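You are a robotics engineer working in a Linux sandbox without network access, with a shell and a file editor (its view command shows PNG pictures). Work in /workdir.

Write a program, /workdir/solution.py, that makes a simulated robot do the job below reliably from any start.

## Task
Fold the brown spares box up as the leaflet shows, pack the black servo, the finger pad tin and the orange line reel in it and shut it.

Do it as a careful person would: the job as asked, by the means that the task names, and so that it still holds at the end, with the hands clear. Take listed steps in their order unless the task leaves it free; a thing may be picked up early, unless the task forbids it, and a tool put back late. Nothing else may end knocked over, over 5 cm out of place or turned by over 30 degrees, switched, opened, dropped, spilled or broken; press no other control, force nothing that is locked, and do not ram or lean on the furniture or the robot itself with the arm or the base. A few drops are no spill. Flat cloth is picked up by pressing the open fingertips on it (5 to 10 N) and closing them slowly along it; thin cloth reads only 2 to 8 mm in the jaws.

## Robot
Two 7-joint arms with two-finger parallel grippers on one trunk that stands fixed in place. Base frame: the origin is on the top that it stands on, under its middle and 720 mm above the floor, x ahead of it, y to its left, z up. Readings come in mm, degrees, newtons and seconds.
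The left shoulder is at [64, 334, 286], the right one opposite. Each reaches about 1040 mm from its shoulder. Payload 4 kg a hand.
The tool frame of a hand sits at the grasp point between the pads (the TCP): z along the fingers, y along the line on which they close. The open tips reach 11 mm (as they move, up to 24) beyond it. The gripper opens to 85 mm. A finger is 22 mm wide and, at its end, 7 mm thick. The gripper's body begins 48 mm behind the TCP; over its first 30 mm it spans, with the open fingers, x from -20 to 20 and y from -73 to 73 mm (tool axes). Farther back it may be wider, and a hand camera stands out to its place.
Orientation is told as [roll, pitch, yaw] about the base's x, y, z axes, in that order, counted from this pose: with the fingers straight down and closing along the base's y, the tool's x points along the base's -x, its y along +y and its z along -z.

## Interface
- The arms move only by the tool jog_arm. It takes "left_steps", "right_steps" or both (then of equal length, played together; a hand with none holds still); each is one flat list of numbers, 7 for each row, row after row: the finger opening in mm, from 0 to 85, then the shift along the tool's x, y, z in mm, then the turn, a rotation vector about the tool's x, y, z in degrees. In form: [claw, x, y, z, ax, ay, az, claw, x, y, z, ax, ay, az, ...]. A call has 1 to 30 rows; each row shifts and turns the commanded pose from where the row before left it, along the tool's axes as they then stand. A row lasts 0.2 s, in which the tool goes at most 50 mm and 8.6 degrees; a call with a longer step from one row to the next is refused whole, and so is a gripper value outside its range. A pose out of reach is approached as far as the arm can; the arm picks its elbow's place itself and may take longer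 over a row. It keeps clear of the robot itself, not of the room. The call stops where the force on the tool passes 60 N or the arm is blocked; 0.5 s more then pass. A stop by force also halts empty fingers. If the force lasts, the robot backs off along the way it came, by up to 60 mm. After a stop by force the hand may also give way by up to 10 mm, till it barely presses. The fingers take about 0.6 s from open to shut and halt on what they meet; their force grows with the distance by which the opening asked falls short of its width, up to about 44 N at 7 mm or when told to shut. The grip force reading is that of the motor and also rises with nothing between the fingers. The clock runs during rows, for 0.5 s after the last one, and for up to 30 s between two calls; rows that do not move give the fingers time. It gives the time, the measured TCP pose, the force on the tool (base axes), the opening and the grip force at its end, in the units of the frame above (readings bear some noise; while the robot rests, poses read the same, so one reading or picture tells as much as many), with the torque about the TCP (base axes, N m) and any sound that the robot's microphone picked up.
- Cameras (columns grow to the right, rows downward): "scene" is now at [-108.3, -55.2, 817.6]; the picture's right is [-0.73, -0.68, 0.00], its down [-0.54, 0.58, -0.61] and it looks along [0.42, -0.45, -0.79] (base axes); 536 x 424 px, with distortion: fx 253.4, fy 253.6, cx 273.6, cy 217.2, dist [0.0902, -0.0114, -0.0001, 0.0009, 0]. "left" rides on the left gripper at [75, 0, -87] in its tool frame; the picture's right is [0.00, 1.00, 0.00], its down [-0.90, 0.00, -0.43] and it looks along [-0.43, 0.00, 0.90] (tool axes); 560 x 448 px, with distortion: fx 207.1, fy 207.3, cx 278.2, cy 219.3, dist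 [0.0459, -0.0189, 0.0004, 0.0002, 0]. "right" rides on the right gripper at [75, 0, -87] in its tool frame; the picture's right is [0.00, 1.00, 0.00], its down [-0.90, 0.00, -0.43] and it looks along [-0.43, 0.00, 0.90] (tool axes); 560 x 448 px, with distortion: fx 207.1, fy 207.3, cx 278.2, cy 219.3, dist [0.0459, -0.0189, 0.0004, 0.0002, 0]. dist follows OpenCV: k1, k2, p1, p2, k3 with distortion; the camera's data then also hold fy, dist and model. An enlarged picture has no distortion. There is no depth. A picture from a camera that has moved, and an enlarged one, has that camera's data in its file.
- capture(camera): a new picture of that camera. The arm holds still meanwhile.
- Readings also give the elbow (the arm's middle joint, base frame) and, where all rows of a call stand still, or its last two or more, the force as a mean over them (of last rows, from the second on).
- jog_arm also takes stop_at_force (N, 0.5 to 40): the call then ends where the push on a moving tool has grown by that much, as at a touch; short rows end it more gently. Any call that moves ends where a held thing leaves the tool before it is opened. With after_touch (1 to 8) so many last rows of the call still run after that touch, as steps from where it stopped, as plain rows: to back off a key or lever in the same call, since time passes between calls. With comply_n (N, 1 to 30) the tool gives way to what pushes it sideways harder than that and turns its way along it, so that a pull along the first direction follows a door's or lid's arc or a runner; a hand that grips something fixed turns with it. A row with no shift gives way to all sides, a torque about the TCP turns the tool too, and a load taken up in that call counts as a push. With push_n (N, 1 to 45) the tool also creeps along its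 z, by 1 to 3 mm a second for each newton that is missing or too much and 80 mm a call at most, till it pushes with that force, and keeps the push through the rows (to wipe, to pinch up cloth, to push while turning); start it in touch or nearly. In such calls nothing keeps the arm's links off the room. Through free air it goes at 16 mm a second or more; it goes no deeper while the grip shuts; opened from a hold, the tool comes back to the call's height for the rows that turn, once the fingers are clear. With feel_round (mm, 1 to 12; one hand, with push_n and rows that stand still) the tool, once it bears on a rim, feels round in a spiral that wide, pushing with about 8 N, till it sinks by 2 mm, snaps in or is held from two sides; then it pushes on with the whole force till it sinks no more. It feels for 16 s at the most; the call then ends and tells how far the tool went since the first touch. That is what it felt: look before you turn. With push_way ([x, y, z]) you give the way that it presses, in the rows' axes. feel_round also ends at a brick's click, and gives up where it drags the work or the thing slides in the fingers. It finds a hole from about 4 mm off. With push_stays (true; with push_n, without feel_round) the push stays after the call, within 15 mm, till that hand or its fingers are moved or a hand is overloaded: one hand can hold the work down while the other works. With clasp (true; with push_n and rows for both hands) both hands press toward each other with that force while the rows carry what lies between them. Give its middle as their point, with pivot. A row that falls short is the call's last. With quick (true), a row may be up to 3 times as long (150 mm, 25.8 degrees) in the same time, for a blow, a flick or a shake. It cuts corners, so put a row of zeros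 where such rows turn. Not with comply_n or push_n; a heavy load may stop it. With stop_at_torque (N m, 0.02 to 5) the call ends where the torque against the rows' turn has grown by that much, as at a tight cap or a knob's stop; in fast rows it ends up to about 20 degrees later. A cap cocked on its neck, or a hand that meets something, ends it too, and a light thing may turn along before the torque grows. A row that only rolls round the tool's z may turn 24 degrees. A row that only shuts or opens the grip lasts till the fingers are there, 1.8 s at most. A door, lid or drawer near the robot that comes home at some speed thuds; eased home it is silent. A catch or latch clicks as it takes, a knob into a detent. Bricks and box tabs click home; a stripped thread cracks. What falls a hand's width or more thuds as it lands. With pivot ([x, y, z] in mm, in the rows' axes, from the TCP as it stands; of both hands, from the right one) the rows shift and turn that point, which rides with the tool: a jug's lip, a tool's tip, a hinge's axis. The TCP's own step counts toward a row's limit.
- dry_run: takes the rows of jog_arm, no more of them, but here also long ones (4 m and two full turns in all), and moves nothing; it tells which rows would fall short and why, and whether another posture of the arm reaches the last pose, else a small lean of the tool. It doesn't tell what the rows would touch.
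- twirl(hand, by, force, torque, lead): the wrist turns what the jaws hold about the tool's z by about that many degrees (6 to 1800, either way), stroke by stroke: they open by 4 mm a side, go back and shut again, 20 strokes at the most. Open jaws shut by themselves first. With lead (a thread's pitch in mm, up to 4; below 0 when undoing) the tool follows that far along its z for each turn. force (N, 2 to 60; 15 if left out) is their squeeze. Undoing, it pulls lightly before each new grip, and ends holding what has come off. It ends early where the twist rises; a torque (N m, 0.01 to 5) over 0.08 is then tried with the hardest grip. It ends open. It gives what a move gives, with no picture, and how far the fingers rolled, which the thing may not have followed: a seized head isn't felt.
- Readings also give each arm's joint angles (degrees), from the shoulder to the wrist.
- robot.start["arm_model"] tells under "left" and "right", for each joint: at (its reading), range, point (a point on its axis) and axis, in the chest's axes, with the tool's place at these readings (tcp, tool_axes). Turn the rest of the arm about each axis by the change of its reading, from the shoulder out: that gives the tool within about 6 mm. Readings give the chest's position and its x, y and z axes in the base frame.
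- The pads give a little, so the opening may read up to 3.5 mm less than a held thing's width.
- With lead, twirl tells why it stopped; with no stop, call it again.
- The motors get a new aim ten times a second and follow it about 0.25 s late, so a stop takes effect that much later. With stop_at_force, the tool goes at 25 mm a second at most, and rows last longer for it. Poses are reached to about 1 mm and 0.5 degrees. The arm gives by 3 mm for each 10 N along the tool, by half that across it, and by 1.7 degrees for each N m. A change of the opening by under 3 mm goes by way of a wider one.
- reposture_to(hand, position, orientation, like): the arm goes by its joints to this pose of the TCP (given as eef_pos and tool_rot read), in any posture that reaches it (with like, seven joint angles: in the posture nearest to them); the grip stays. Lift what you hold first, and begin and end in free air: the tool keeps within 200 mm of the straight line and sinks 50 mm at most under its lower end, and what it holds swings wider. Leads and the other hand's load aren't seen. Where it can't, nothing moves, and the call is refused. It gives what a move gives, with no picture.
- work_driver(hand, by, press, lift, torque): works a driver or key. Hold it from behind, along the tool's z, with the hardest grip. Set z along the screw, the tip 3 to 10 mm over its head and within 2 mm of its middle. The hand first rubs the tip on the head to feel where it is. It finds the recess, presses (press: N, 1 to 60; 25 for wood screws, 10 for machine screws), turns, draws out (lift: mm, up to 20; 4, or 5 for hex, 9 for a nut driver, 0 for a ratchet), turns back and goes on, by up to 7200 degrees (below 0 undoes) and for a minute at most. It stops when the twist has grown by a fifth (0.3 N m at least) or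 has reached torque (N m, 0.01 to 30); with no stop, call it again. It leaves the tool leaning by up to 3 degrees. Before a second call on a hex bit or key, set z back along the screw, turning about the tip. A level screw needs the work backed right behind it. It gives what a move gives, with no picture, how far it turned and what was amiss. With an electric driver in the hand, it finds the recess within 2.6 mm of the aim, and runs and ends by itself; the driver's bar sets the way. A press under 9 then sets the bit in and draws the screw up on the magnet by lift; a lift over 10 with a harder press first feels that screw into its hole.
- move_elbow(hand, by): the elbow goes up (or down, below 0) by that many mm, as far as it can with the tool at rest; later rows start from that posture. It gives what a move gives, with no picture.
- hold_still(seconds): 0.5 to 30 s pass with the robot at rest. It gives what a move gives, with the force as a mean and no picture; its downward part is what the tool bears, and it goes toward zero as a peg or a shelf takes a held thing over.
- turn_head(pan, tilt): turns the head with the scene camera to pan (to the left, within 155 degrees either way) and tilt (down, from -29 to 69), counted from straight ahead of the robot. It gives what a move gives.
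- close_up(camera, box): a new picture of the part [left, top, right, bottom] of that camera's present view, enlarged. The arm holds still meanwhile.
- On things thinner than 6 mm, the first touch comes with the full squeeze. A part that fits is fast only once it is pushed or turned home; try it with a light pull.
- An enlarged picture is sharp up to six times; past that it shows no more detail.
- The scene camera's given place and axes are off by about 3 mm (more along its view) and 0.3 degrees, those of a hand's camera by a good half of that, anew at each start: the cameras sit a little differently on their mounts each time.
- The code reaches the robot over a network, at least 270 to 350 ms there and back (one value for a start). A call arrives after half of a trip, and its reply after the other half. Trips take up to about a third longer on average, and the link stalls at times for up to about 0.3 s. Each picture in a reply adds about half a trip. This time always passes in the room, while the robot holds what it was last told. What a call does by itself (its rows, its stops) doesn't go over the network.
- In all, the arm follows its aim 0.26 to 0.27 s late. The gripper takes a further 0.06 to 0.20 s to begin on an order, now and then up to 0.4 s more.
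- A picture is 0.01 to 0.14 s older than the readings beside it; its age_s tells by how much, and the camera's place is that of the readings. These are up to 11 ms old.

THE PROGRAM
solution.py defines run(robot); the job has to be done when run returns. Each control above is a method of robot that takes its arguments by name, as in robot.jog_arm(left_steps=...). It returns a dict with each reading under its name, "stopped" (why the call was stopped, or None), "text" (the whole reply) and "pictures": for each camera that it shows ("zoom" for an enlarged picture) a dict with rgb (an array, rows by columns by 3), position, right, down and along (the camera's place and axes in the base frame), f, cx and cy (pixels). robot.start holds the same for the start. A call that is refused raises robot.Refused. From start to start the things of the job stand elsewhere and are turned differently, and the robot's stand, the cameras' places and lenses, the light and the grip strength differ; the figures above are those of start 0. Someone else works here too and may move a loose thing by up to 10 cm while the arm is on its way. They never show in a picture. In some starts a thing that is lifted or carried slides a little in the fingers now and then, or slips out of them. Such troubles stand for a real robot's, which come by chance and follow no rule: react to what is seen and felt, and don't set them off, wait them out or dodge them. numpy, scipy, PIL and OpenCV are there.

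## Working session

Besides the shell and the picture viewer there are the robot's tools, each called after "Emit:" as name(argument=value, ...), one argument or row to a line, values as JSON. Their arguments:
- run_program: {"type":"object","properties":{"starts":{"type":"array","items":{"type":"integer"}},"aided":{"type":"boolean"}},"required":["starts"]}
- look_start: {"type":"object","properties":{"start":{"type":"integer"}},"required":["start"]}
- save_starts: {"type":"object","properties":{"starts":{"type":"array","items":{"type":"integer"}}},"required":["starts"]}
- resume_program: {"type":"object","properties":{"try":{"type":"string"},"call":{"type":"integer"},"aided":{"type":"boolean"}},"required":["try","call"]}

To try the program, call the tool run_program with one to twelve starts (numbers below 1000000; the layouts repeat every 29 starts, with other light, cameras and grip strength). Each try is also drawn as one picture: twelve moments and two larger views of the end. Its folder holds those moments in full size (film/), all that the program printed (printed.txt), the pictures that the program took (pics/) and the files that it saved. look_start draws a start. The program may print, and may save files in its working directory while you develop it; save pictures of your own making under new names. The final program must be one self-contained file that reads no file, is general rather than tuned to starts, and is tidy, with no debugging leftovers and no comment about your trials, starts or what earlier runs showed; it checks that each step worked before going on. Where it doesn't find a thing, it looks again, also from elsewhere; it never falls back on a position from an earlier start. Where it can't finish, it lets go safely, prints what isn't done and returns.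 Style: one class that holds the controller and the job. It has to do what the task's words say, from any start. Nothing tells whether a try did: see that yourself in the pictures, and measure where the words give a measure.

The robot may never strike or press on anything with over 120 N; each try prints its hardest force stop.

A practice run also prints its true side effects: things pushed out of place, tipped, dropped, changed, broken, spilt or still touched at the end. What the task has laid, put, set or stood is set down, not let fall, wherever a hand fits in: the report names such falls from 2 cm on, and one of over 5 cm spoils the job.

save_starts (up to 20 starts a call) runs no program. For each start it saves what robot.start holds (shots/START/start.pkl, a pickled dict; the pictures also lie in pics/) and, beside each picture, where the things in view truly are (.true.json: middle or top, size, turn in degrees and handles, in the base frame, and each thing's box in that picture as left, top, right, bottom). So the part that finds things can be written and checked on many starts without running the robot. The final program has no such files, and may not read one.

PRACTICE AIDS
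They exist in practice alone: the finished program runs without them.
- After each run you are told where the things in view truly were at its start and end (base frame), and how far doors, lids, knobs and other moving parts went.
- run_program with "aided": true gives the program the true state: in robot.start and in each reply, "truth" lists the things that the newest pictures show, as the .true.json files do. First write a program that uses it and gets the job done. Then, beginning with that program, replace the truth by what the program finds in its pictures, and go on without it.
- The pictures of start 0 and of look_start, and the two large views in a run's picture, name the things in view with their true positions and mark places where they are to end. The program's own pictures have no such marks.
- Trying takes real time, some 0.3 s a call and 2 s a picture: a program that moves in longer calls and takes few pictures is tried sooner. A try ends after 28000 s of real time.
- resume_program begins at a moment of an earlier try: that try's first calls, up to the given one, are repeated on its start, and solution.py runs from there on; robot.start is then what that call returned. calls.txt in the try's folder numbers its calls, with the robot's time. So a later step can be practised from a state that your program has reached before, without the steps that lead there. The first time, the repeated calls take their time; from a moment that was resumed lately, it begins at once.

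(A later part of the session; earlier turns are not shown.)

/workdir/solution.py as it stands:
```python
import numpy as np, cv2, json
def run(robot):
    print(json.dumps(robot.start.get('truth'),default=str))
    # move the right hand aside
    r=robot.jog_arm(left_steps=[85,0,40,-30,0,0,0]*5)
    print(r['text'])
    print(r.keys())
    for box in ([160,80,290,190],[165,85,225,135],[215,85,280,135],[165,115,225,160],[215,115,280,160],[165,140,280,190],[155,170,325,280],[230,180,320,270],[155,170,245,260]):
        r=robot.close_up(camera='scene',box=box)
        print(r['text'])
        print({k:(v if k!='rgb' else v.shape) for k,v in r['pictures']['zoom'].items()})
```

```bash
cd /workdir; ls -R runs/003_start5; cat runs/003_start5/calls.txt; head -c 5000 runs/003_start5/printed.txt; python3 -c "
import cv2,glob,numpy as np
f=sorted(glob.glob('runs/003_start5/pics/*zoom*.png'))
ims=[cv2.imread(x) for x in f]
print(f)
cv2.imwrite('/tmp/a.png',np.vstack([np.hstack(ims[0:3]),np.hstack(ims[3:6]),np.hstack(ims[6:9])]))
"
```

```text
runs/003_start5:
calls.txt
film
film.png
pics
printed.txt
solution.py

runs/003_start5/film:
00_0s.png
01_0s.png
02_0s.png
03_6s.png
04_6s.png
05_6s.png
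06_6s.png
07_6s.png
08_6s.png
09_7s.png
10_7s.png
11_7s.png

runs/003_start5/pics:
000_left.json
000_left.png
000_right.json
000_right.png
000_scene.json
000_scene.png
002_zoom.json
002_zoom.png
003_zoom.json
003_zoom.png
004_zoom.json
004_zoom.png
005_zoom.json
005_zoom.png
006_zoom.json
006_zoom.png
007_zoom.json
007_zoom.png
008_zoom.json
008_zoom.png
010_zoom.json
010_zoom.png
011_zoom.json
011_zoom.png
1 1.7 s jog_arm
2 2.1 s close_up
3 2.6 s close_up
4 3.1 s close_up
5 3.7 s close_up
6 4.2 s close_up
7 4.7 s close_up
8 5.2 s close_up
9 5.7 s close_up
10 6.2 s close_up
[{"name": "brown spares box", "centre": [186.0, 62.0, 2.0], "size": [183.0, 193.0, 3.0], "yaw": -17.0, "tilt": 0, "foot_top_z": [0.0, 3.0]}, {"name": "black servo", "centre": [193.0, -233.0, 10.0], "size": [54.0, 41.0, 20.0], "yaw": 95.0, "tilt": 0, "foot_top_z": [0.0, 20.0]}, {"name": "brown spares box inside", "top": [187.0, 64.0, 3.0], "size": [156.0, 156.0], "yaw": -17.0}, {"name": "finger pad tin", "centre": [16.0, -152.0, 10.0], "size": [49.0, 49.0, 19.0], "yaw": 132.0, "tilt": 0, "foot_top_z": [0.0, 19.0]}, {"name": "orange line reel", "centre": [351.0, -109.0, 10.0], "size": [50.0, 50.0, 19.0], "yaw": -1.0, "tilt": 0, "foot_top_z": [0.0, 19.0]}, {"name": "leaflet", "centre": [498.0, 222.0, 133.0], "size": [420.0, 193.0, 265.0], "yaw": -95.0, "tilt": 0, "foot_top_z": [0.0, 265.0]}, {"name": "brown spares box right back ear", "centre": [333.0, 143.0, 2.0], "handles": [[335.0, 164.0, 2.0]], "moves": "turns", "axis": [0.95, -0.3, 0.0], "pivot": [325.0, 116.0, 2.0], "now": 0.0, "shut_open": [90.0, 0.0]}, {"name": "brown spares box right side", "centre": [297.0, 28.0, 2.0], "moves": "turns", "axis": [-0.3, -0.95, 0.0], "pivot": [274.0, 35.0, 2.0], "now": 0.0, "shut_open": [90.0, 0.0]}, {"name": "brown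 spares box right lid wing", "centre": [359.0, 260.0, 2.0], "handles": [[376.0, 267.0, 2.0]], "moves": "turns", "axis": [-0.3, -0.95, 0.0], "pivot": [340.0, 263.0, 2.0], "now": 0.0, "shut_open": [90.0, 0.0]}, {"name": "brown spares box back wall", "centre": [222.0, 178.0, 2.0], "moves": "turns", "axis": [0.95, -0.3, 0.0], "pivot": [215.0, 154.0, 2.0], "now": -0.0, "shut_open": [90.0, 0.0]}, {"name": "brown spares box right front ear", "centre": [261.0, -89.0, 2.0], "handles": [[250.0, -110.0, 2.0]], "moves": "turns", "axis": [-0.95, 0.3, 0.0], "pivot": [270.0, -62.0, 2.0], "now": -0.0, "shut_open": [90.0, 0.0]}, {"name": "brown spares box lid", "centre": [257.0, 289.0, 2.0], "moves": "turns", "axis": [0.95, -0.3, 0.0], "pivot": [230.0, 201.0, 2.0], "now": 0.0, "shut_open": [90.0, 0.0]}]
time: 1.7
left_eef_pos: [452.6, 286.0, 455.4]
left_tool_rot: [-0.3, -0.2, 0.0]
left_wrist_force: [0.2, 0.6, -0.5]
left_wrist_torque: [0.0, 0.0, -0.03]
left_gripper_width: 85.6
left_grip_force: 0.1
left_joint angles: [-6.5, 12.8, -17.5, 65.2, 3.7, 102.3, 170.2]
left_elbow: [152.3, 346.1, 698.4]
right_eef_pos: [438.7, -389.6, 291.0]
right_tool_rot: [0.0, 0.0, 0.0]
right_wrist_force: [0.2, 0.4, 0.6]
right_wrist_torque: [-0.04, 0.01, -0.01]
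right_gripper_width: 85.0
right_grip_force: 0.0
right_joint angles: [33.3, 15.2, 54.5, 97.8, -12.8, 73.6, -156.1]
right_elbow: [159.1, -273.6, 690.0]
left joints allow a turn about the tool's z of: [10.0, -360.0]
chest position: [-0.1, 0.1, 285.9]
chest axes: [[1.0, 0.0, 0.0], [0.0, 1.0, 0.0], [0.0, 0.0, 1.0]]
head pan, tilt: [0.7, 67.7]
dict_keys(['stopped', 'text', 'time', 'left_eef_pos', 'left_tool_rot', 'left_wrist_force', 'left_wrist_torque', 'left_gripper_width', 'left_grip_force', 'left_joint angles', 'left_elbow', 'right_eef_pos', 'right_tool_rot', 'right_wrist_force', 'right_wrist_torque', 'right_gripper_width', 'right_grip_force', 'right_joint angles', 'right_elbow', "left joints allow a turn about the tool's z of", 'chest position', 'chest axes', 'head pan, tilt', 'truth', 'pictures'])
3.95 times; it has an f, cx and cy of its own
{'position': array([-1.027e+02,  7.000e-01,  8.010e+02]), 'right': array([ 0.0118, -0.9999,  0.    ]), 'down': array([-0.9252, -0.0109, -0.3794]), 'along': array([ 0.3793,  0.0045, -0.9253]), 'f': 904.7, 'cx': 455.7, 'cy': 526.2, 'age_s': 0.029, 'rgb': (421, 536, 3)}
8.70 times; it has an f, cx and cy of its own
{'position': array([-1.027e+02,  6.000e-01,  8.010e+02]), 'right': array([ 0.0117, -0.9999,  0.    ]), 'down': array([-0.9252, -0.0108, -0.3794]), 'along': array([ 0.3793,  0.0044, -0.9252]), 'f': 1992.2, 'cx': 933.4, 'cy': 1116.2, 'age_s': 0.016, 'rgb': (421, 536, 3)}
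8.38 times; it has an f, cx and cy of its own
{'position': array([-1.027e+02,  6.000e-01,  8.010e+02]), 'right': array([ 0.0117, -0.9999,  0.    ]), 'down': array([-0.9252, -0.0108, -0.3794]), 'along': array([ 0.3793,  0.0044, -0.9252]), 'f': 1917.8, 'cx': 483.3, 'cy': 1087.9, 'age_s': 0.041, 'rgb': (421, 536, 3)}
9.16 times; it has an f, cx and cy of its own
{'position': array([-1.027e+02,  6.000e-01,  8.010e+02]), 'right': array([ 0.0117, -0.9999,  0.    ]), 'down': array([-0.9252, -0.0108, -0.3794]), 'along': array([ 0.3793,  0.0044, -0.9252]), 'f': 2095.6, 'cx': 972.5, 'cy': 924.7, 'age_s': 0.022, 'rgb': (421, 536, 3)}
8.33 times; it has an f, cx and cy of its own
{'position': array([-1.027e+02,  6.000e-01,  8.010e+02]), 'right': array([ 0.0117, -0.9999,  0.    ]), 'down': array([-0.9252, -0.0108, -0.3794]), 'along': array([ 0.3793,  0.0044, -0.9252]), 'f': 1906.2, 'cx': 482.9, 'cy': 864.4, 'age_s': 0.043, 'rgb': (421, 536, 3)}
4.74 times; it has an f, cx and cy of its own
{'position': array([-1.027e+02,  6.000e-01,  8.010e+02]), 'right': array([ 0.0117, -0.9999,  0.    ]), 'down'['runs/003_start5/pics/002_zoom.png', 'runs/003_start5/pics/003_zoom.png', 'runs/003_start5/pics/004_zoom.png', 'runs/003_start5/pics/005_zoom.png', 'runs/003_start5/pics/006_zoom.png', 'runs/003_start5/pics/007_zoom.png', 'runs/003_start5/pics/008_zoom.png', 'runs/003_start5/pics/010_zoom.png', 'runs/003_start5/pics/011_zoom.png']
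```

View /tmp/a.png

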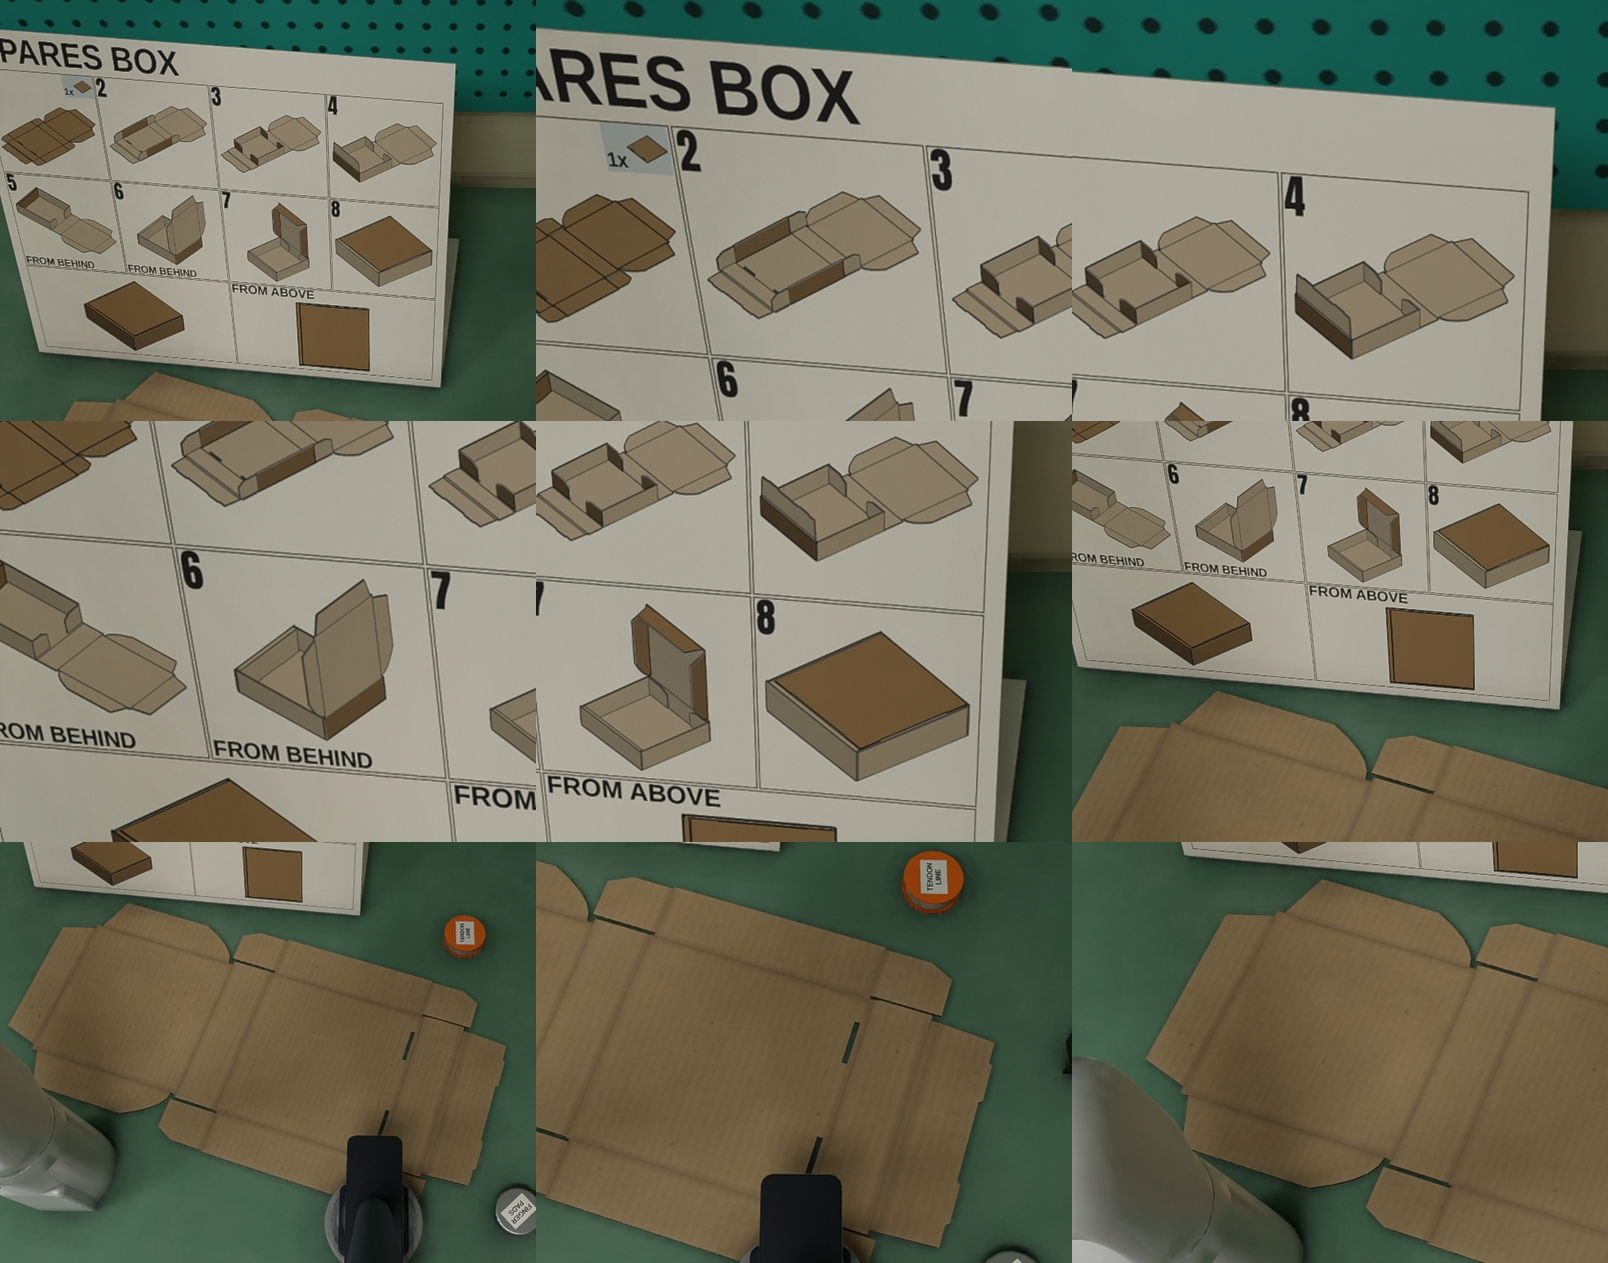

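```bash
cd /workdir; cat > /tmp/geo.py <<'E'
import json,numpy as np,collections
D=collections.defaultdict(lambda:collections.defaultdict(list))
for s in range(29):
    T={}
    for c in ['scene','left','right']:
        for t in json.load(open(f'shots/{s}/pics/000_{c}.true.json'))['things']: T[t['name']]=t
    b=T['brown spares box']; a=np.radians(b['yaw']); R=np.array([[np.cos(a),-np.sin(a),0],[np.sin(a),np.cos(a),0],[0,0,1]])
    o=np.array(b['centre']);o[2]=0
    for n,t in T.items():
        if n.startswith('brown'):
            for k in ['centre','top','pivot']:
                if k in t: D[n][k].append(R.T@(np.array(t[k])-o))
            if 'handles' in t: D[n]['handle'].append(R.T@(np.array(t['handles'][0])-o))
            if 'axis' in t: D[n]['axis'].append(R.T@np.array(t['axis'])); D[n]['so'].append(t['shut_open'])
    lf=T['leaflet']
    f=lambda n:np.round(R.T@(np.array(T[n]['centre'])-o))[:2]
    print(s,'box',o[:2],b['yaw'],'leaf',f('leaflet'),lf['yaw']-b['yaw'],'items',f('black servo'),f('finger pad tin'),f('orange line reel'),'mast',np.round(R.T@(-o))[:2],'L',np.round(R.T@(np.array([60,330,0])-o))[:2],'R',np.round(R.T@(np.array([60,-330,0])-o))[:2])
for n,d in D.items():
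    print(n,len(d.get('centre',[])),{k:np.round(np.mean(v,0),1).tolist() for k,v in d.items()})
E
python3 /tmp/geo.py
```

```text
0 box [ 274. -395.] 76.0 leaf [ 341. -178.] -120.0 items [-122. -240.] [-205. -208.] [  55. -331.] mast [317. 361.] L [652. 383.] R [ 11. 223.]
1 box [182.  86.] 17.0 leaf [346. -36.] -109.0 items [-127. -295.] [-209. -252.] [  -5. -324.] mast [-199.  -29.] L [-45. 269.] R [-238. -362.]
2 box [225. 120.] -5.0 leaf [275. 181.] -81.0 items [-136. -288.] [ -35. -273.] [ 257. -185.] mast [-214. -139.] L [-183.  195.] R [-125. -463.]
3 box [233. 197.] -5.0 leaf [253.  51.] -85.0 items [ -29. -399.] [  52. -268.] [ 186. -226.] mast [-215. -217.] L [-184.  117.] R [-126. -540.]
4 box [ 312. -425.] 18.0 leaf [228. 346.] -52.0 items [204. -17.] [  99. -285.] [ 206. -178.] mast [-165.  501.] L [ -6. 796.] R [-210.  168.]
5 box [186.  62.] -17.0 leaf [252. 244.] -78.0 items [  93. -280.] [-100. -254.] [ 208. -115.] mast [-160. -114.] L [-199.  219.] R [  -6. -412.]
6 box [ 262. -264.] 71.0 leaf [312.  41.] -114.0 items [-151. -356.] [-147. -179.] [ -46. -382.] mast [164. 334.] L [496. 384.] R [-128.  170.]
7 box [ 319. -390.] 40.0 leaf [341. 205.] -91.0 items [ -72. -265.] [  31. -333.] [ 114. -236.] mast [  6. 504.] L [264. 718.] R [-160.  212.]
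8 box [261. 147.] 4.0 leaf [256. -12.] -91.0 items [ -99. -339.] [ -94. -251.] [  41. -309.] mast [-271. -128.] L [-188.  197.] R [-234. -462.]
9 box [156. 147.] 4.0 leaf [352.  17.] -97.0 items [ -18. -274.] [  35. -455.] [ 119. -286.] mast [-166. -136.] L [-83. 189.] R [-129. -469.]
10 box [ 298. -388.] 56.0 leaf [373.  33.] -106.0 items [-125. -239.] [ -38. -251.] [   0. -403.] mast [155. 464.] L [462. 599.] R [-85. 230.]
11 box [ 191. -216.] 29.0 leaf [306. 127.] -70.0 items [ -15. -298.] [ -25. -396.] [ 253. -342.] mast [-62. 282.] L [150. 541.] R [-170.  -36.]
12 box [ 212. -213.] 75.0 leaf [ 297. -149.] -118.0 items [-297. -156.] [-298. -344.] [-152. -273.] mast [151. 260.] L [485. 287.] R [-152.  117.]
13 box [192. 140.] -19.0 leaf [283. 150.] -71.0 items [ -26. -380.] [  76. -372.] [ 265. -199.] mast [-136. -195.] L [-187.  137.] R [  28. -487.]
14 box [ 296. -409.] 15.0 leaf [225. 351.] -69.0 items [ 101. -307.] [ 187. -155.] [ 357. -102.] mast [-180.  472.] L [-37. 775.] R [-208.  137.]
15 box [ 242. -196.] 78.0 leaf [ 256. -133.] -123.0 items [-256.  -56.] [-330. -251.] [-232. -255.] mast [141. 277.] L [477. 287.] R [-169.  150.]
16 box [200. 107.] -9.0 leaf [308.  39.] -77.0 items [  82. -329.] [ 258. -327.] [  87. -432.] mast [-181. -137.] L [-173.  198.] R [ -70. -454.]
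17 box [259. 289.] 17.0 leaf [279. -14.] -105.0 items [-296. -394.] [-199.  -93.] [-132. -360.] mast [-332. -201.] L [-178.   97.] R [-371. -534.]
18 box [ 292. -342.] 22.0 leaf [285. 183.] -68.0 items [  -7. -270.] [  46. -354.] [ 204. -235.] mast [-143.  426.] L [ 37. 710.] R [-211.   98.]
19 box [ 306. -405.] 77.0 leaf [ 291. -167.] -131.0 items [-206. -253.] [  -8. -304.] [-185. -171.] mast [326. 389.] L [661. 405.] R [ 18. 257.]
20 box [208. 111.] 14.0 leaf [306. -83.] -106.0 items [-266. -244.] [  42. -256.] [ 121. -329.] mast [-229.  -57.] L [-91. 248.] R [-250. -392.]
21 box [180. 138.] 10.0 leaf [305.  73.] -93.0 items [ -20. -254.] [ 163. -209.] [ 150. -286.] mast [-201. -105.] L [-85. 210.] R [-199. -440.]
22 box [ 302. -366.] 64.0 leaf [ 319. -141.] -112.0 items [-171. -235.] [ -29. -279.] [  74. -352.] mast [197. 432.] L [519. 523.] R [-74. 233.]
23 box [196. 104.] -18.0 leaf [315.  83.] -77.0 items [  57. -273.] [ 262. -302.] [ 179. -172.] mast [-154. -159.] L [-199.  173.] R [   5. -455.]
24 box [ 233. -232.] 59.0 leaf [294.  33.] -103.0 items [-171. -391.] [ -12. -319.] [ -87. -283.] mast [ 79. 319.] L [393. 438.] R [-173.   98.]
25 box [  54. -174.] -1.0 leaf [369. -30.] -88.0 items [ -51. -255.] [ 153. -242.] [ 263. -320.] mast [-57. 173.] L [ -3. 504.] R [   9. -156.]
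26 box [ 306. -320.] 54.0 leaf [298.  14.] -99.0 items [-131. -236.] [-193. -109.] [ -44. -264.] mast [ 79. 436.] L [381. 581.] R [-153.  193.]
27 box [ 275. -396.] 76.0 leaf [393. -72.] -121.0 items [-187. -272.] [ -15. -280.] [ 104. -295.] mast [318. 363.] L [652. 384.] R [ 12. 225.]
28 box [ 271. -289.] 51.0 leaf [289.  54.] -100.0 items [   2. -231.] [-156. -210.] [  -5. -321.] mast [ 54. 392.] L [348. 554.] R [-165.  138.]
brown spares box 29 {'centre': [0.0, 0.0, 2.0]}
brown spares box inside 0 {'top': [0.0, 1.7, 3.0]}
brown spares box left side 18 {'centre': [-116.0, -0.3, 2.0], 'pivot': [-91.5, -0.2, 2.0], 'axis': [-0.0, 1.0, 0.0], 'so': [90.0, 0.0]}
brown spares box left front ear 17 {'centre': [-115.6, -122.7, 2.0], 'pivot': [-116.6, -93.6, 2.0], 'handle': [-105.7, -145.6, 2.0], 'axis': [-1.0, -0.0, 0.0], 'so': [90.0, 0.0]}
brown spares box right side 27 {'centre': [116.3, 0.3, 2.0], 'pivot': [91.6, 0.1, 2.0], 'axis': [0.0, -1.0, 0.0], 'so': [90.0, 0.0]}
brown spares box left back ear 2 {'centre': [-116.0, 119.7, 2.0], 'pivot': [-116.9, 92.7, 2.0], 'handle': [-106.4, 141.4, 2.0], 'axis': [1.0, 0.0, 0.0], 'so': [90.0, 0.0]}
brown spares box right front ear 27 {'centre': [116.2, -122.2, 2.0], 'pivot': [117.1, -92.9, 2.0], 'handle': [112.1, -145.0, 2.0], 'axis': [-1.0, -0.0, 0.0], 'so': [90.0, 0.0]}
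brown spares box right back ear 28 {'centre': [115.7, 121.0, 2.0], 'pivot': [116.6, 93.4, 2.0], 'handle': [111.5, 141.9, 2.0], 'axis': [1.0, 0.0, 0.0], 'so': [90.0, 0.0]}
brown spares box inner wall 22 {'centre': [0.3, -176.6, 2.0], 'pivot': [0.3, -152.5, 2.0], 'handle': [0.5, -192.7, 2.0], 'axis': [-1.0, -0.0, 0.0], 'so': [90.0, 0.0]}
brown spares box wall top 25 {'centre': [0.3, -149.1, 2.0], 'pivot': [0.2, -145.5, 2.0], 'axis': [-1.0, -0.0, 0.0], 'so': [90.0, 0.0]}
brown spares box front wall 24 {'centre': [0.3, -121.3, 2.0], 'pivot': [0.3, -96.5, 2.0], 'axis': [-1.0, -0.0, 0.0], 'so': [90.0, 0.0]}
brown spares box back wall 25 {'centre': [-0.2, 121.3, 2.0], 'pivot': [-0.1, 96.6, 2.0], 'axis': [1.0, 0.0, 0.0], 'so': [90.0, 0.0]}
brown spares box right lid wing 20 {'centre': [105.5, 241.1, 2.0], 'pivot': [86.2, 237.7, 2.0], 'handle': [119.2, 252.2, 2.0], 'axis': [0.0, -1.0, 0.0], 'so': [90.0, 0.0]}
brown spares box lid 9 {'centre': [-0.7, 237.5, 2.0], 'pivot': [-0.3, 145.9, 2.0], 'axis': [1.0, 0.0, 0.0], 'so': [90.0, 0.0]}
brown spares box lid flap 3 {'centre': [-2.0, 349.1, 2.0], 'pivot': [-2.1, 328.9, 2.0], 'handle': [-2.3, 361.4, 2.0], 'axis': [1.0, 0.0, 0.0], 'so': [90.0, 0.0]}
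brown spares box left lid wing 1 {'centre': [-108.0, 239.9, 2.0], 'pivot': [-88.9, 236.5, 2.0], 'handle': [-121.9, 250.9, 2.0], 'axis': [-0.0, 1.0, 0.0], 'so': [90.0, 0.0]}
```

View /tmp/m1.png

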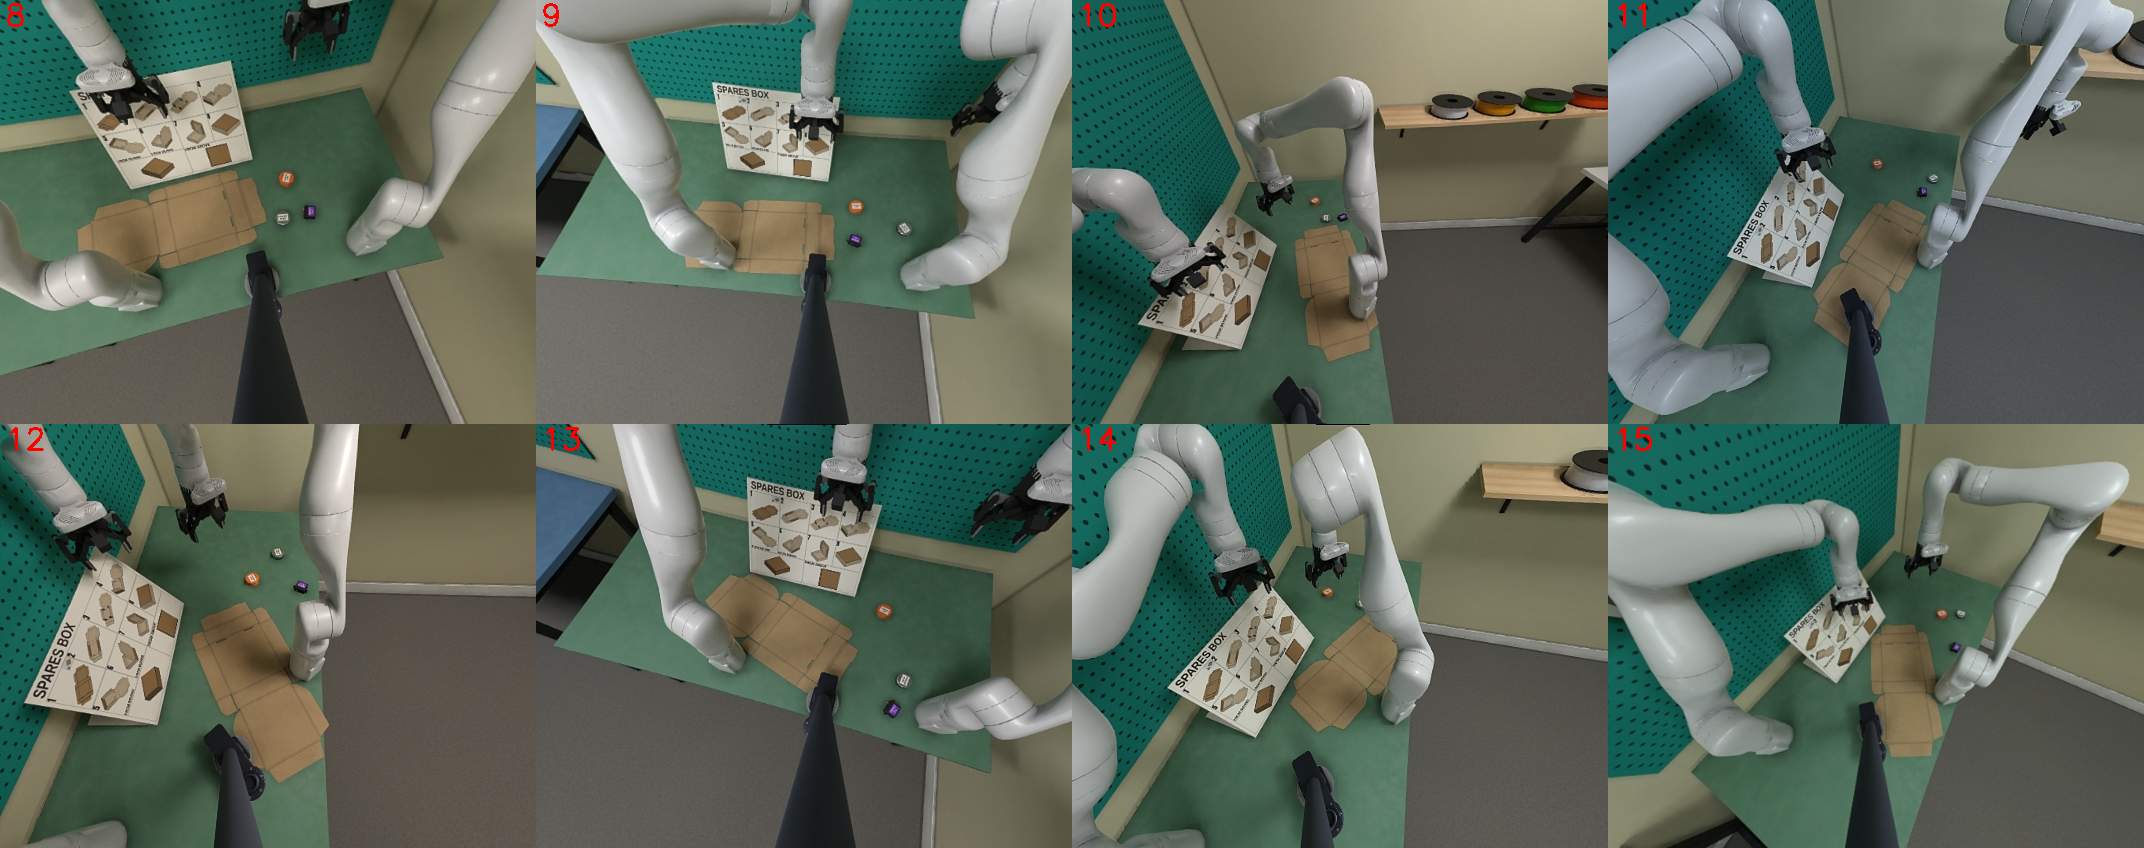

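View /tmp/m2.png

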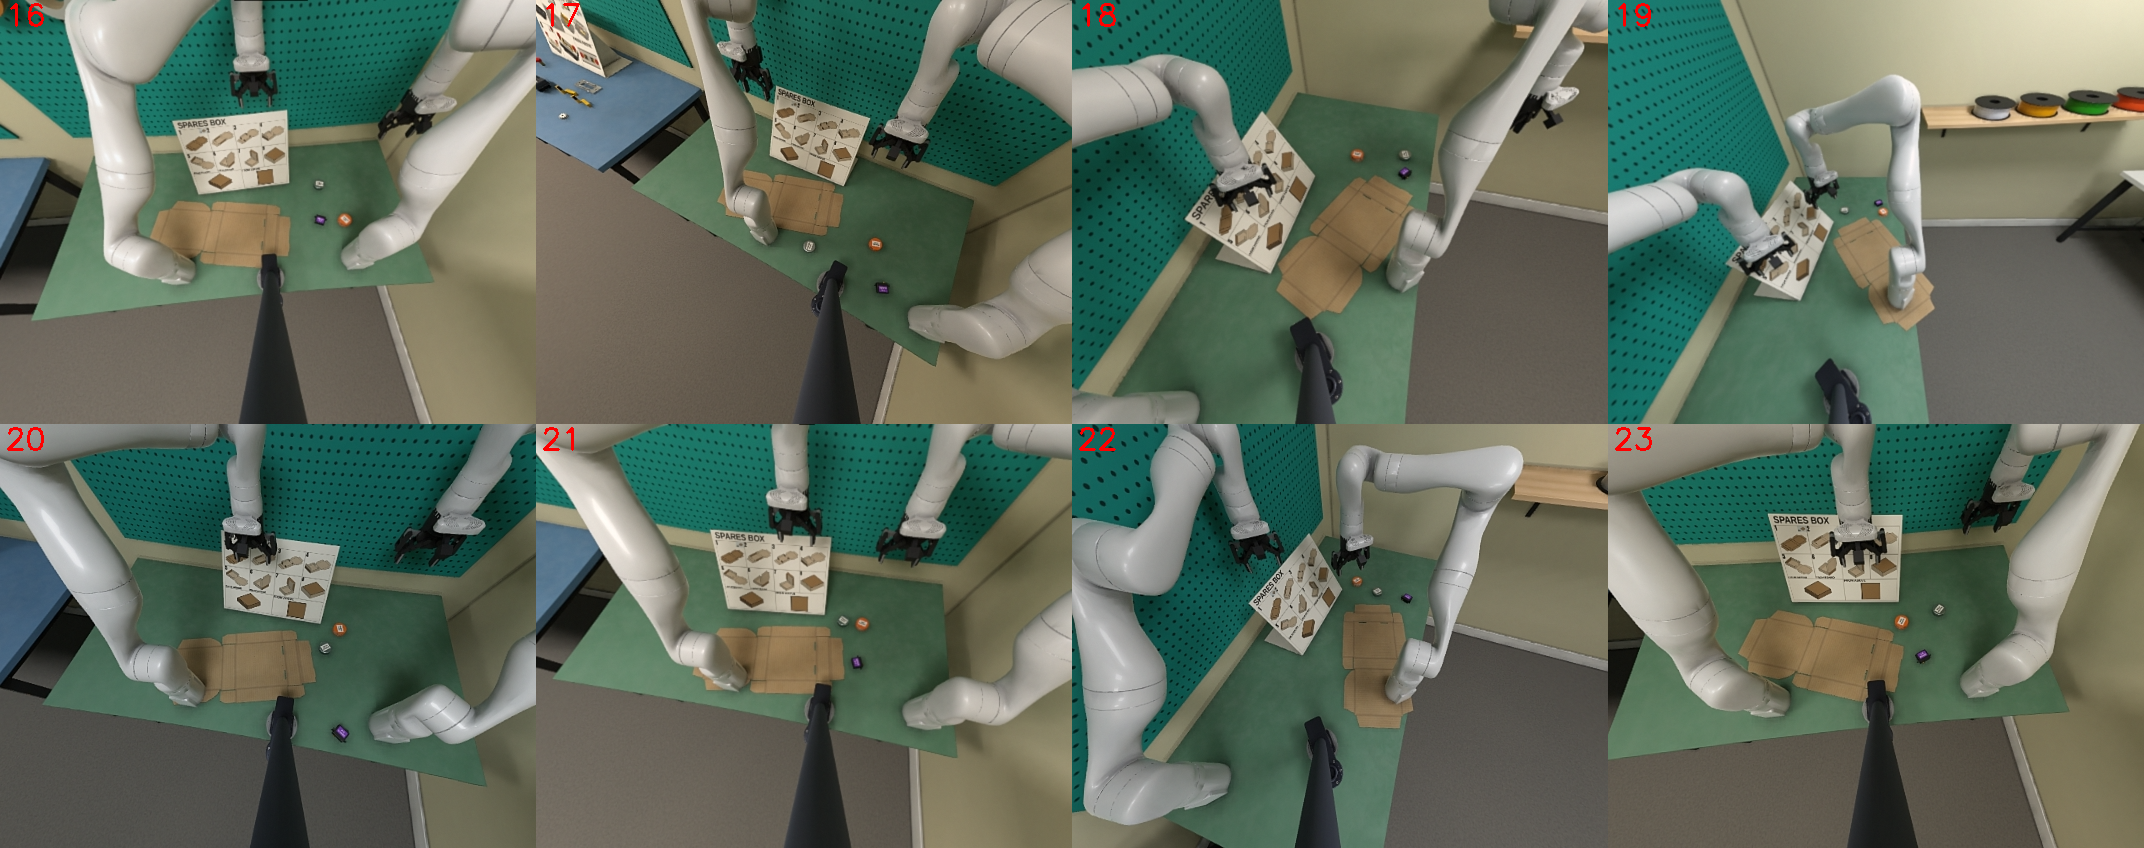

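View /tmp/m3.png

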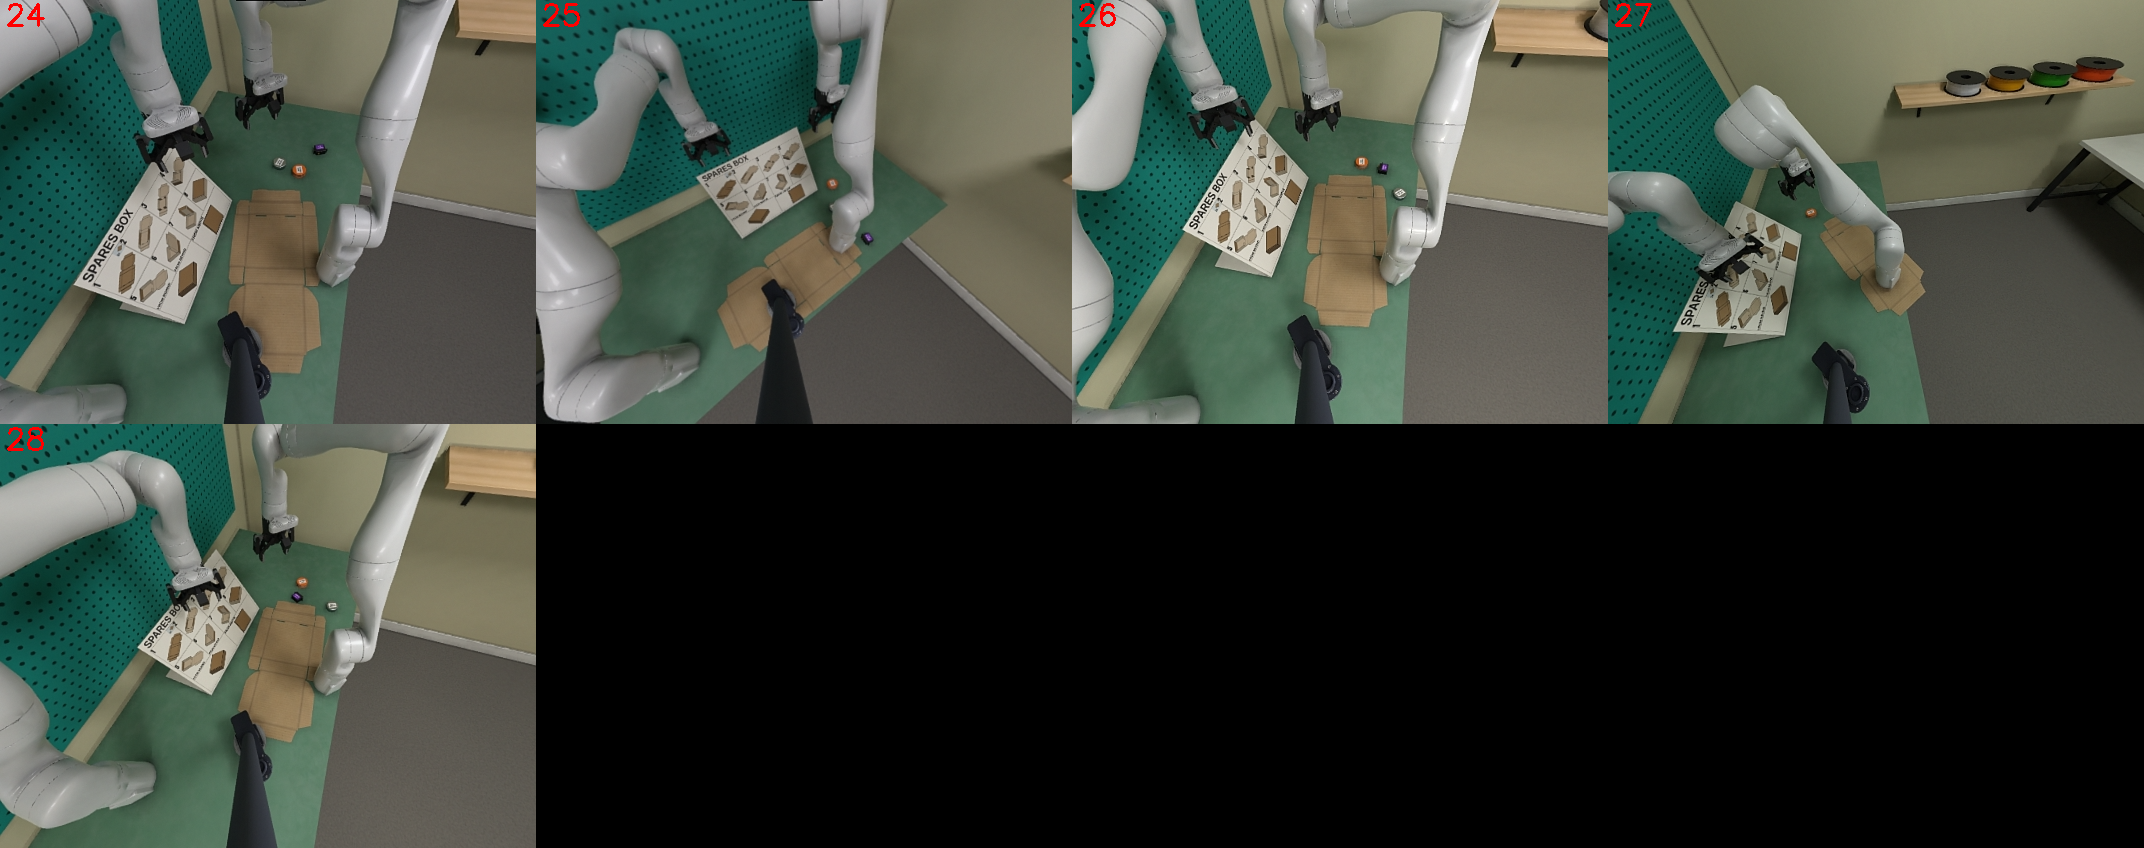

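View /workdir/runs/003_start5/film.png

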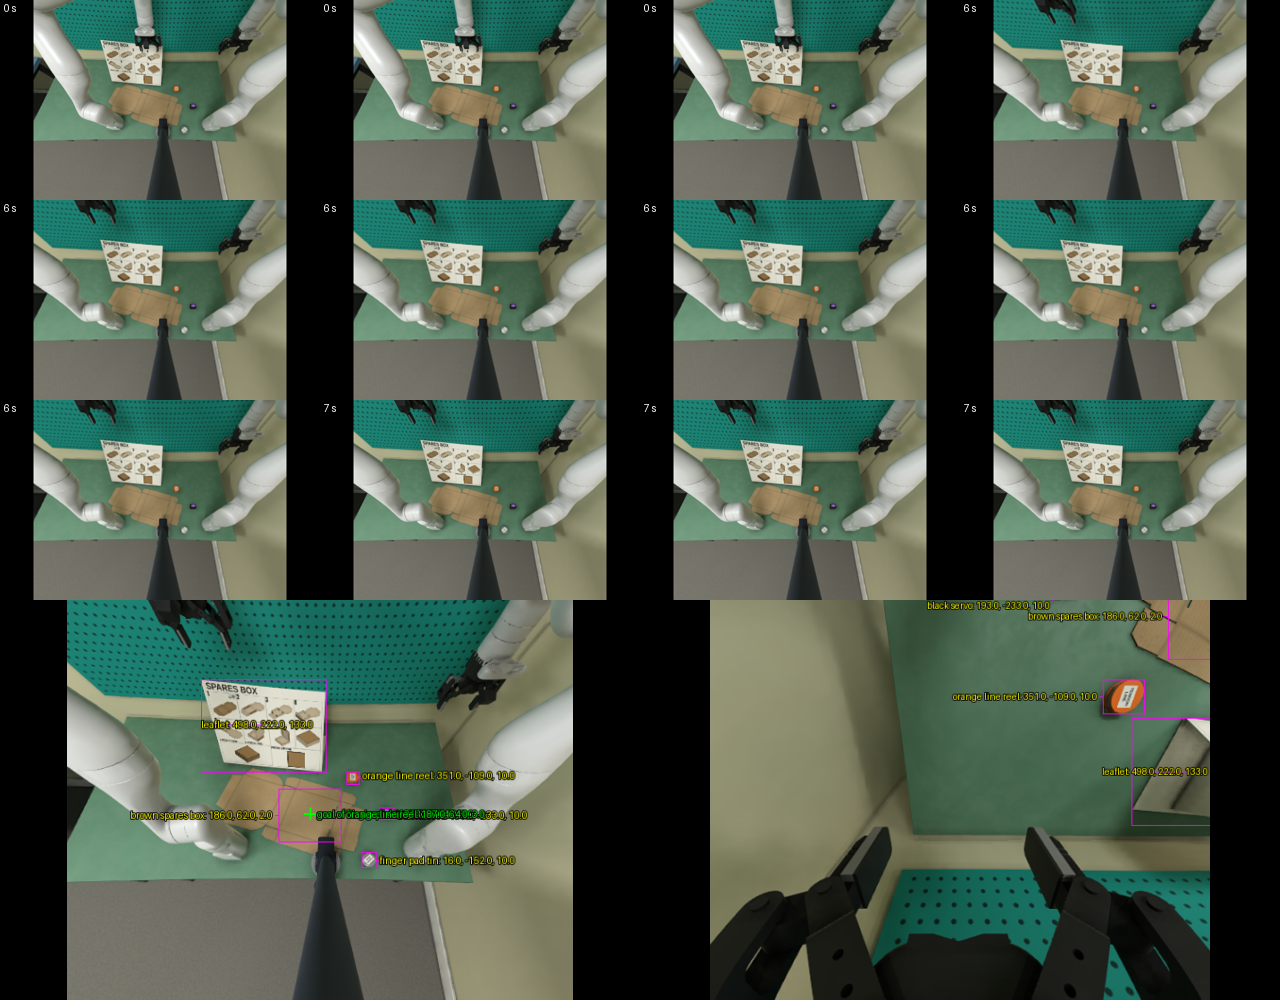

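```bash
cd /workdir; which gcc cc g++ clang tcc rustc; python3 -c "
import numpy,scipy,cv2,PIL;print(numpy.__version__,scipy.__version__,cv2.__version__,PIL.__version__)"; ls $(python3 -c "import site;print(site.getsitepackages()[0])"); mkdir -p dev; cat > dev/base.py <<'E'
import numpy as np, cv2, json, time, pickle
from scipy.spatial.transform import Rotation as Rot
np.set_printoptions(precision=1, suppress=True, linewidth=200)
DOWN = np.diag([-1.0, 1.0, -1.0])
def rot(axis, deg):
    a=np.asarray(axis,float); return Rot.from_rotvec(a/np.linalg.norm(a)*np.radians(deg)).as_matrix()
def V(*a): return np.array(a,float)
X,Y,Z=np.eye(3)
class C:
    def __init__(s, robot):
        s.robot=robot; s.r=robot.start; s.cmd={}; s.w={}
        for h in ('left','right'):
            s.cmd[h]=s.pose(h); s.w[h]=min(85,max(0,s.r[h+'_gripper_width']))
        s.T={}; s.upd(s.r)
    def upd(s,r):
        if 'left_eef_pos' in r: s.r=r
        s.last=r
        for t in r.get('truth',[]) or []: s.T[t['name'].replace('brown spares box','').strip() or 'box']=t
        return r
    def pose(s,h):
        return np.array(s.r[h+'_eef_pos'],float), Rot.from_euler('xyz',s.r[h+'_tool_rot'],degrees=True).as_matrix()@DOWN
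    def rows(s,h,way,step=45,ang=8):
        p,R=s.cmd[h]; out=[]
        for wp in way:
            q,Q,w=wp[:3]
            rv=Rot.from_matrix(R.T@Q).as_rotvec()
            n=max(1,int(np.ceil(np.linalg.norm(q-p)/step-1e-6)),int(np.ceil(np.degrees(np.linalg.norm(rv))/ang-1e-6)))
            d=(q-p)/n; dR=Rot.from_rotvec(rv/n).as_matrix()
            for i in range(n):
                out.append((w,R.T@d,np.degrees(rv/n),p+d,R@dR)); p=p+d; R=R@dR
        return out
    def go(s,step=45,ang=8,left=None,right=None,**kw):
        rows={h:s.rows(h,w,step,ang) for h,w in (('left',left),('right',right)) if w}
        n=max(len(v) for v in rows.values())
        for h,v in rows.items():
            while len(v)<n: v.append((v[-1][0],np.zeros(3),np.zeros(3),v[-1][3],v[-1][4]))
        for i in range(0,n,30):
            a={h+'_steps':[float(x) for r in v[i:i+30] for x in (r[0],*r[1],*r[2])] for h,v in rows.items()}
            s.upd(s.robot.jog_arm(**a,**kw))
            for h,v in rows.items():
                l=v[i:i+30][-1]; s.cmd[h]=(l[3],l[4]); s.w[h]=l[0]
            if s.r['stopped']:
                print('STOPPED',s.r['stopped'])
                for h in rows: s.cmd[h]=s.pose(h)
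                break
        return s.r
    def show(s,h,tag=''):
        p,R=s.pose(h)
        print(tag,h,'t',s.r['time'],'pos',p,'err',p-s.cmd[h][0],'rerr',np.degrees(Rot.from_matrix(R@s.cmd[h][1].T).as_rotvec()),'F',s.r[h+'_wrist_force'],'w',s.r[h+'_gripper_width'],'q',np.round(s.r[h+'_joint angles']))
    def frame(s):
        b=s.T['box']; return V(b['centre'][0],b['centre'][1],0),rot(Z,b['yaw'])
E
cat > dev/e1.py <<'E'
def run(robot):
    c=C(robot)
    o,B=c.frame()
    t0=time.time()
    c.go(left=[(V(330,330,330),DOWN,85)]); c.show('left'); print(c.r['text']); print('pics',c.r['pictures'].keys(), time.time()-t0)
    c.upd(robot.hold_still(seconds=1)); c.show('left')
    c.go(left=[(V(330,330,330),DOWN,85)]); c.show('left')
    for k in range(4):
        c.go(left=[(V(330,330-(k+1)*3,330),DOWN,85)]); c.show('left')
    # overhead views of the blank with the right hand
    Rv=rot(Y,25.5)@DOWN
    for (bx,by) in ((0,-110),(0,60)):
        p=o+B@V(bx,by,260)-Rv@V(75,0,-87)
        c.go(right=[(p,Rv,85)]); c.show('right')
        r=robot.capture(camera='right')
        for box in ([170,110,280,220],[280,110,390,220],[170,220,280,330],[280,220,390,330]):
            robot.close_up(camera='right',box=box)
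    c.go(right=[(V(330,-200,200),DOWN,85)]); c.show('right')
    Rv=rot(Y,25.5)@DOWN
    p=o+B@V(0,250,260)-Rv@V(75,0,-87)
    c.go(left=[(p,Rv,85)]); c.show('left')
    r=robot.capture(camera='left')
    for box in ([170,110,280,220],[280,110,390,220],[170,220,280,330],[280,220,390,330]):
        robot.close_up(camera='left',box=box)
    print(time.time()-t0)
E
cat dev/base.py dev/e1.py > solution.py
```

```text
2.3.5 1.16.1 4.12.0 12.3.0
OpenGL
PIL
__pycache__
absl
absl_py-2.2.2.dist-info
etils
etils-1.12.0.dist-info
fsspec
fsspec-2024.12.0.dist-info
glfw
glfw-2.10.0.dist-info
importlib_resources
importlib_resources-6.4.4.dist-info
mujoco
mujoco-3.10.0.dist-info
mujoco.libs
numpy
numpy-2.3.5.dist-info
numpy.libs
pillow-12.3.0.dist-info
pillow.libs
pyopengl-3.1.10.dist-info
scipy
scipy-1.16.1.dist-info
scipy.libs
typing_extensions-4.15.0.dist-info
typing_extensions.py
zipp
zipp-3.21.0.dist-infowhich: no gcc in (/usr/local/sbin:/usr/local/bin:/usr/sbin:/usr/bin:/sbin:/bin)
which: no cc in (/usr/local/sbin:/usr/local/bin:/usr/sbin:/usr/bin:/sbin:/bin)
which: no g++ in (/usr/local/sbin:/usr/local/bin:/usr/sbin:/usr/bin:/sbin:/bin)
which: no clang in (/usr/local/sbin:/usr/local/bin:/usr/sbin:/usr/bin:/sbin:/bin)
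which: no tcc in (/usr/local/sbin:/usr/local/bin:/usr/sbin:/usr/bin:/sbin:/bin)
which: no rustc in (/usr/local/sbin:/usr/local/bin:/usr/sbin:/usr/bin:/sbin:/bin)
```

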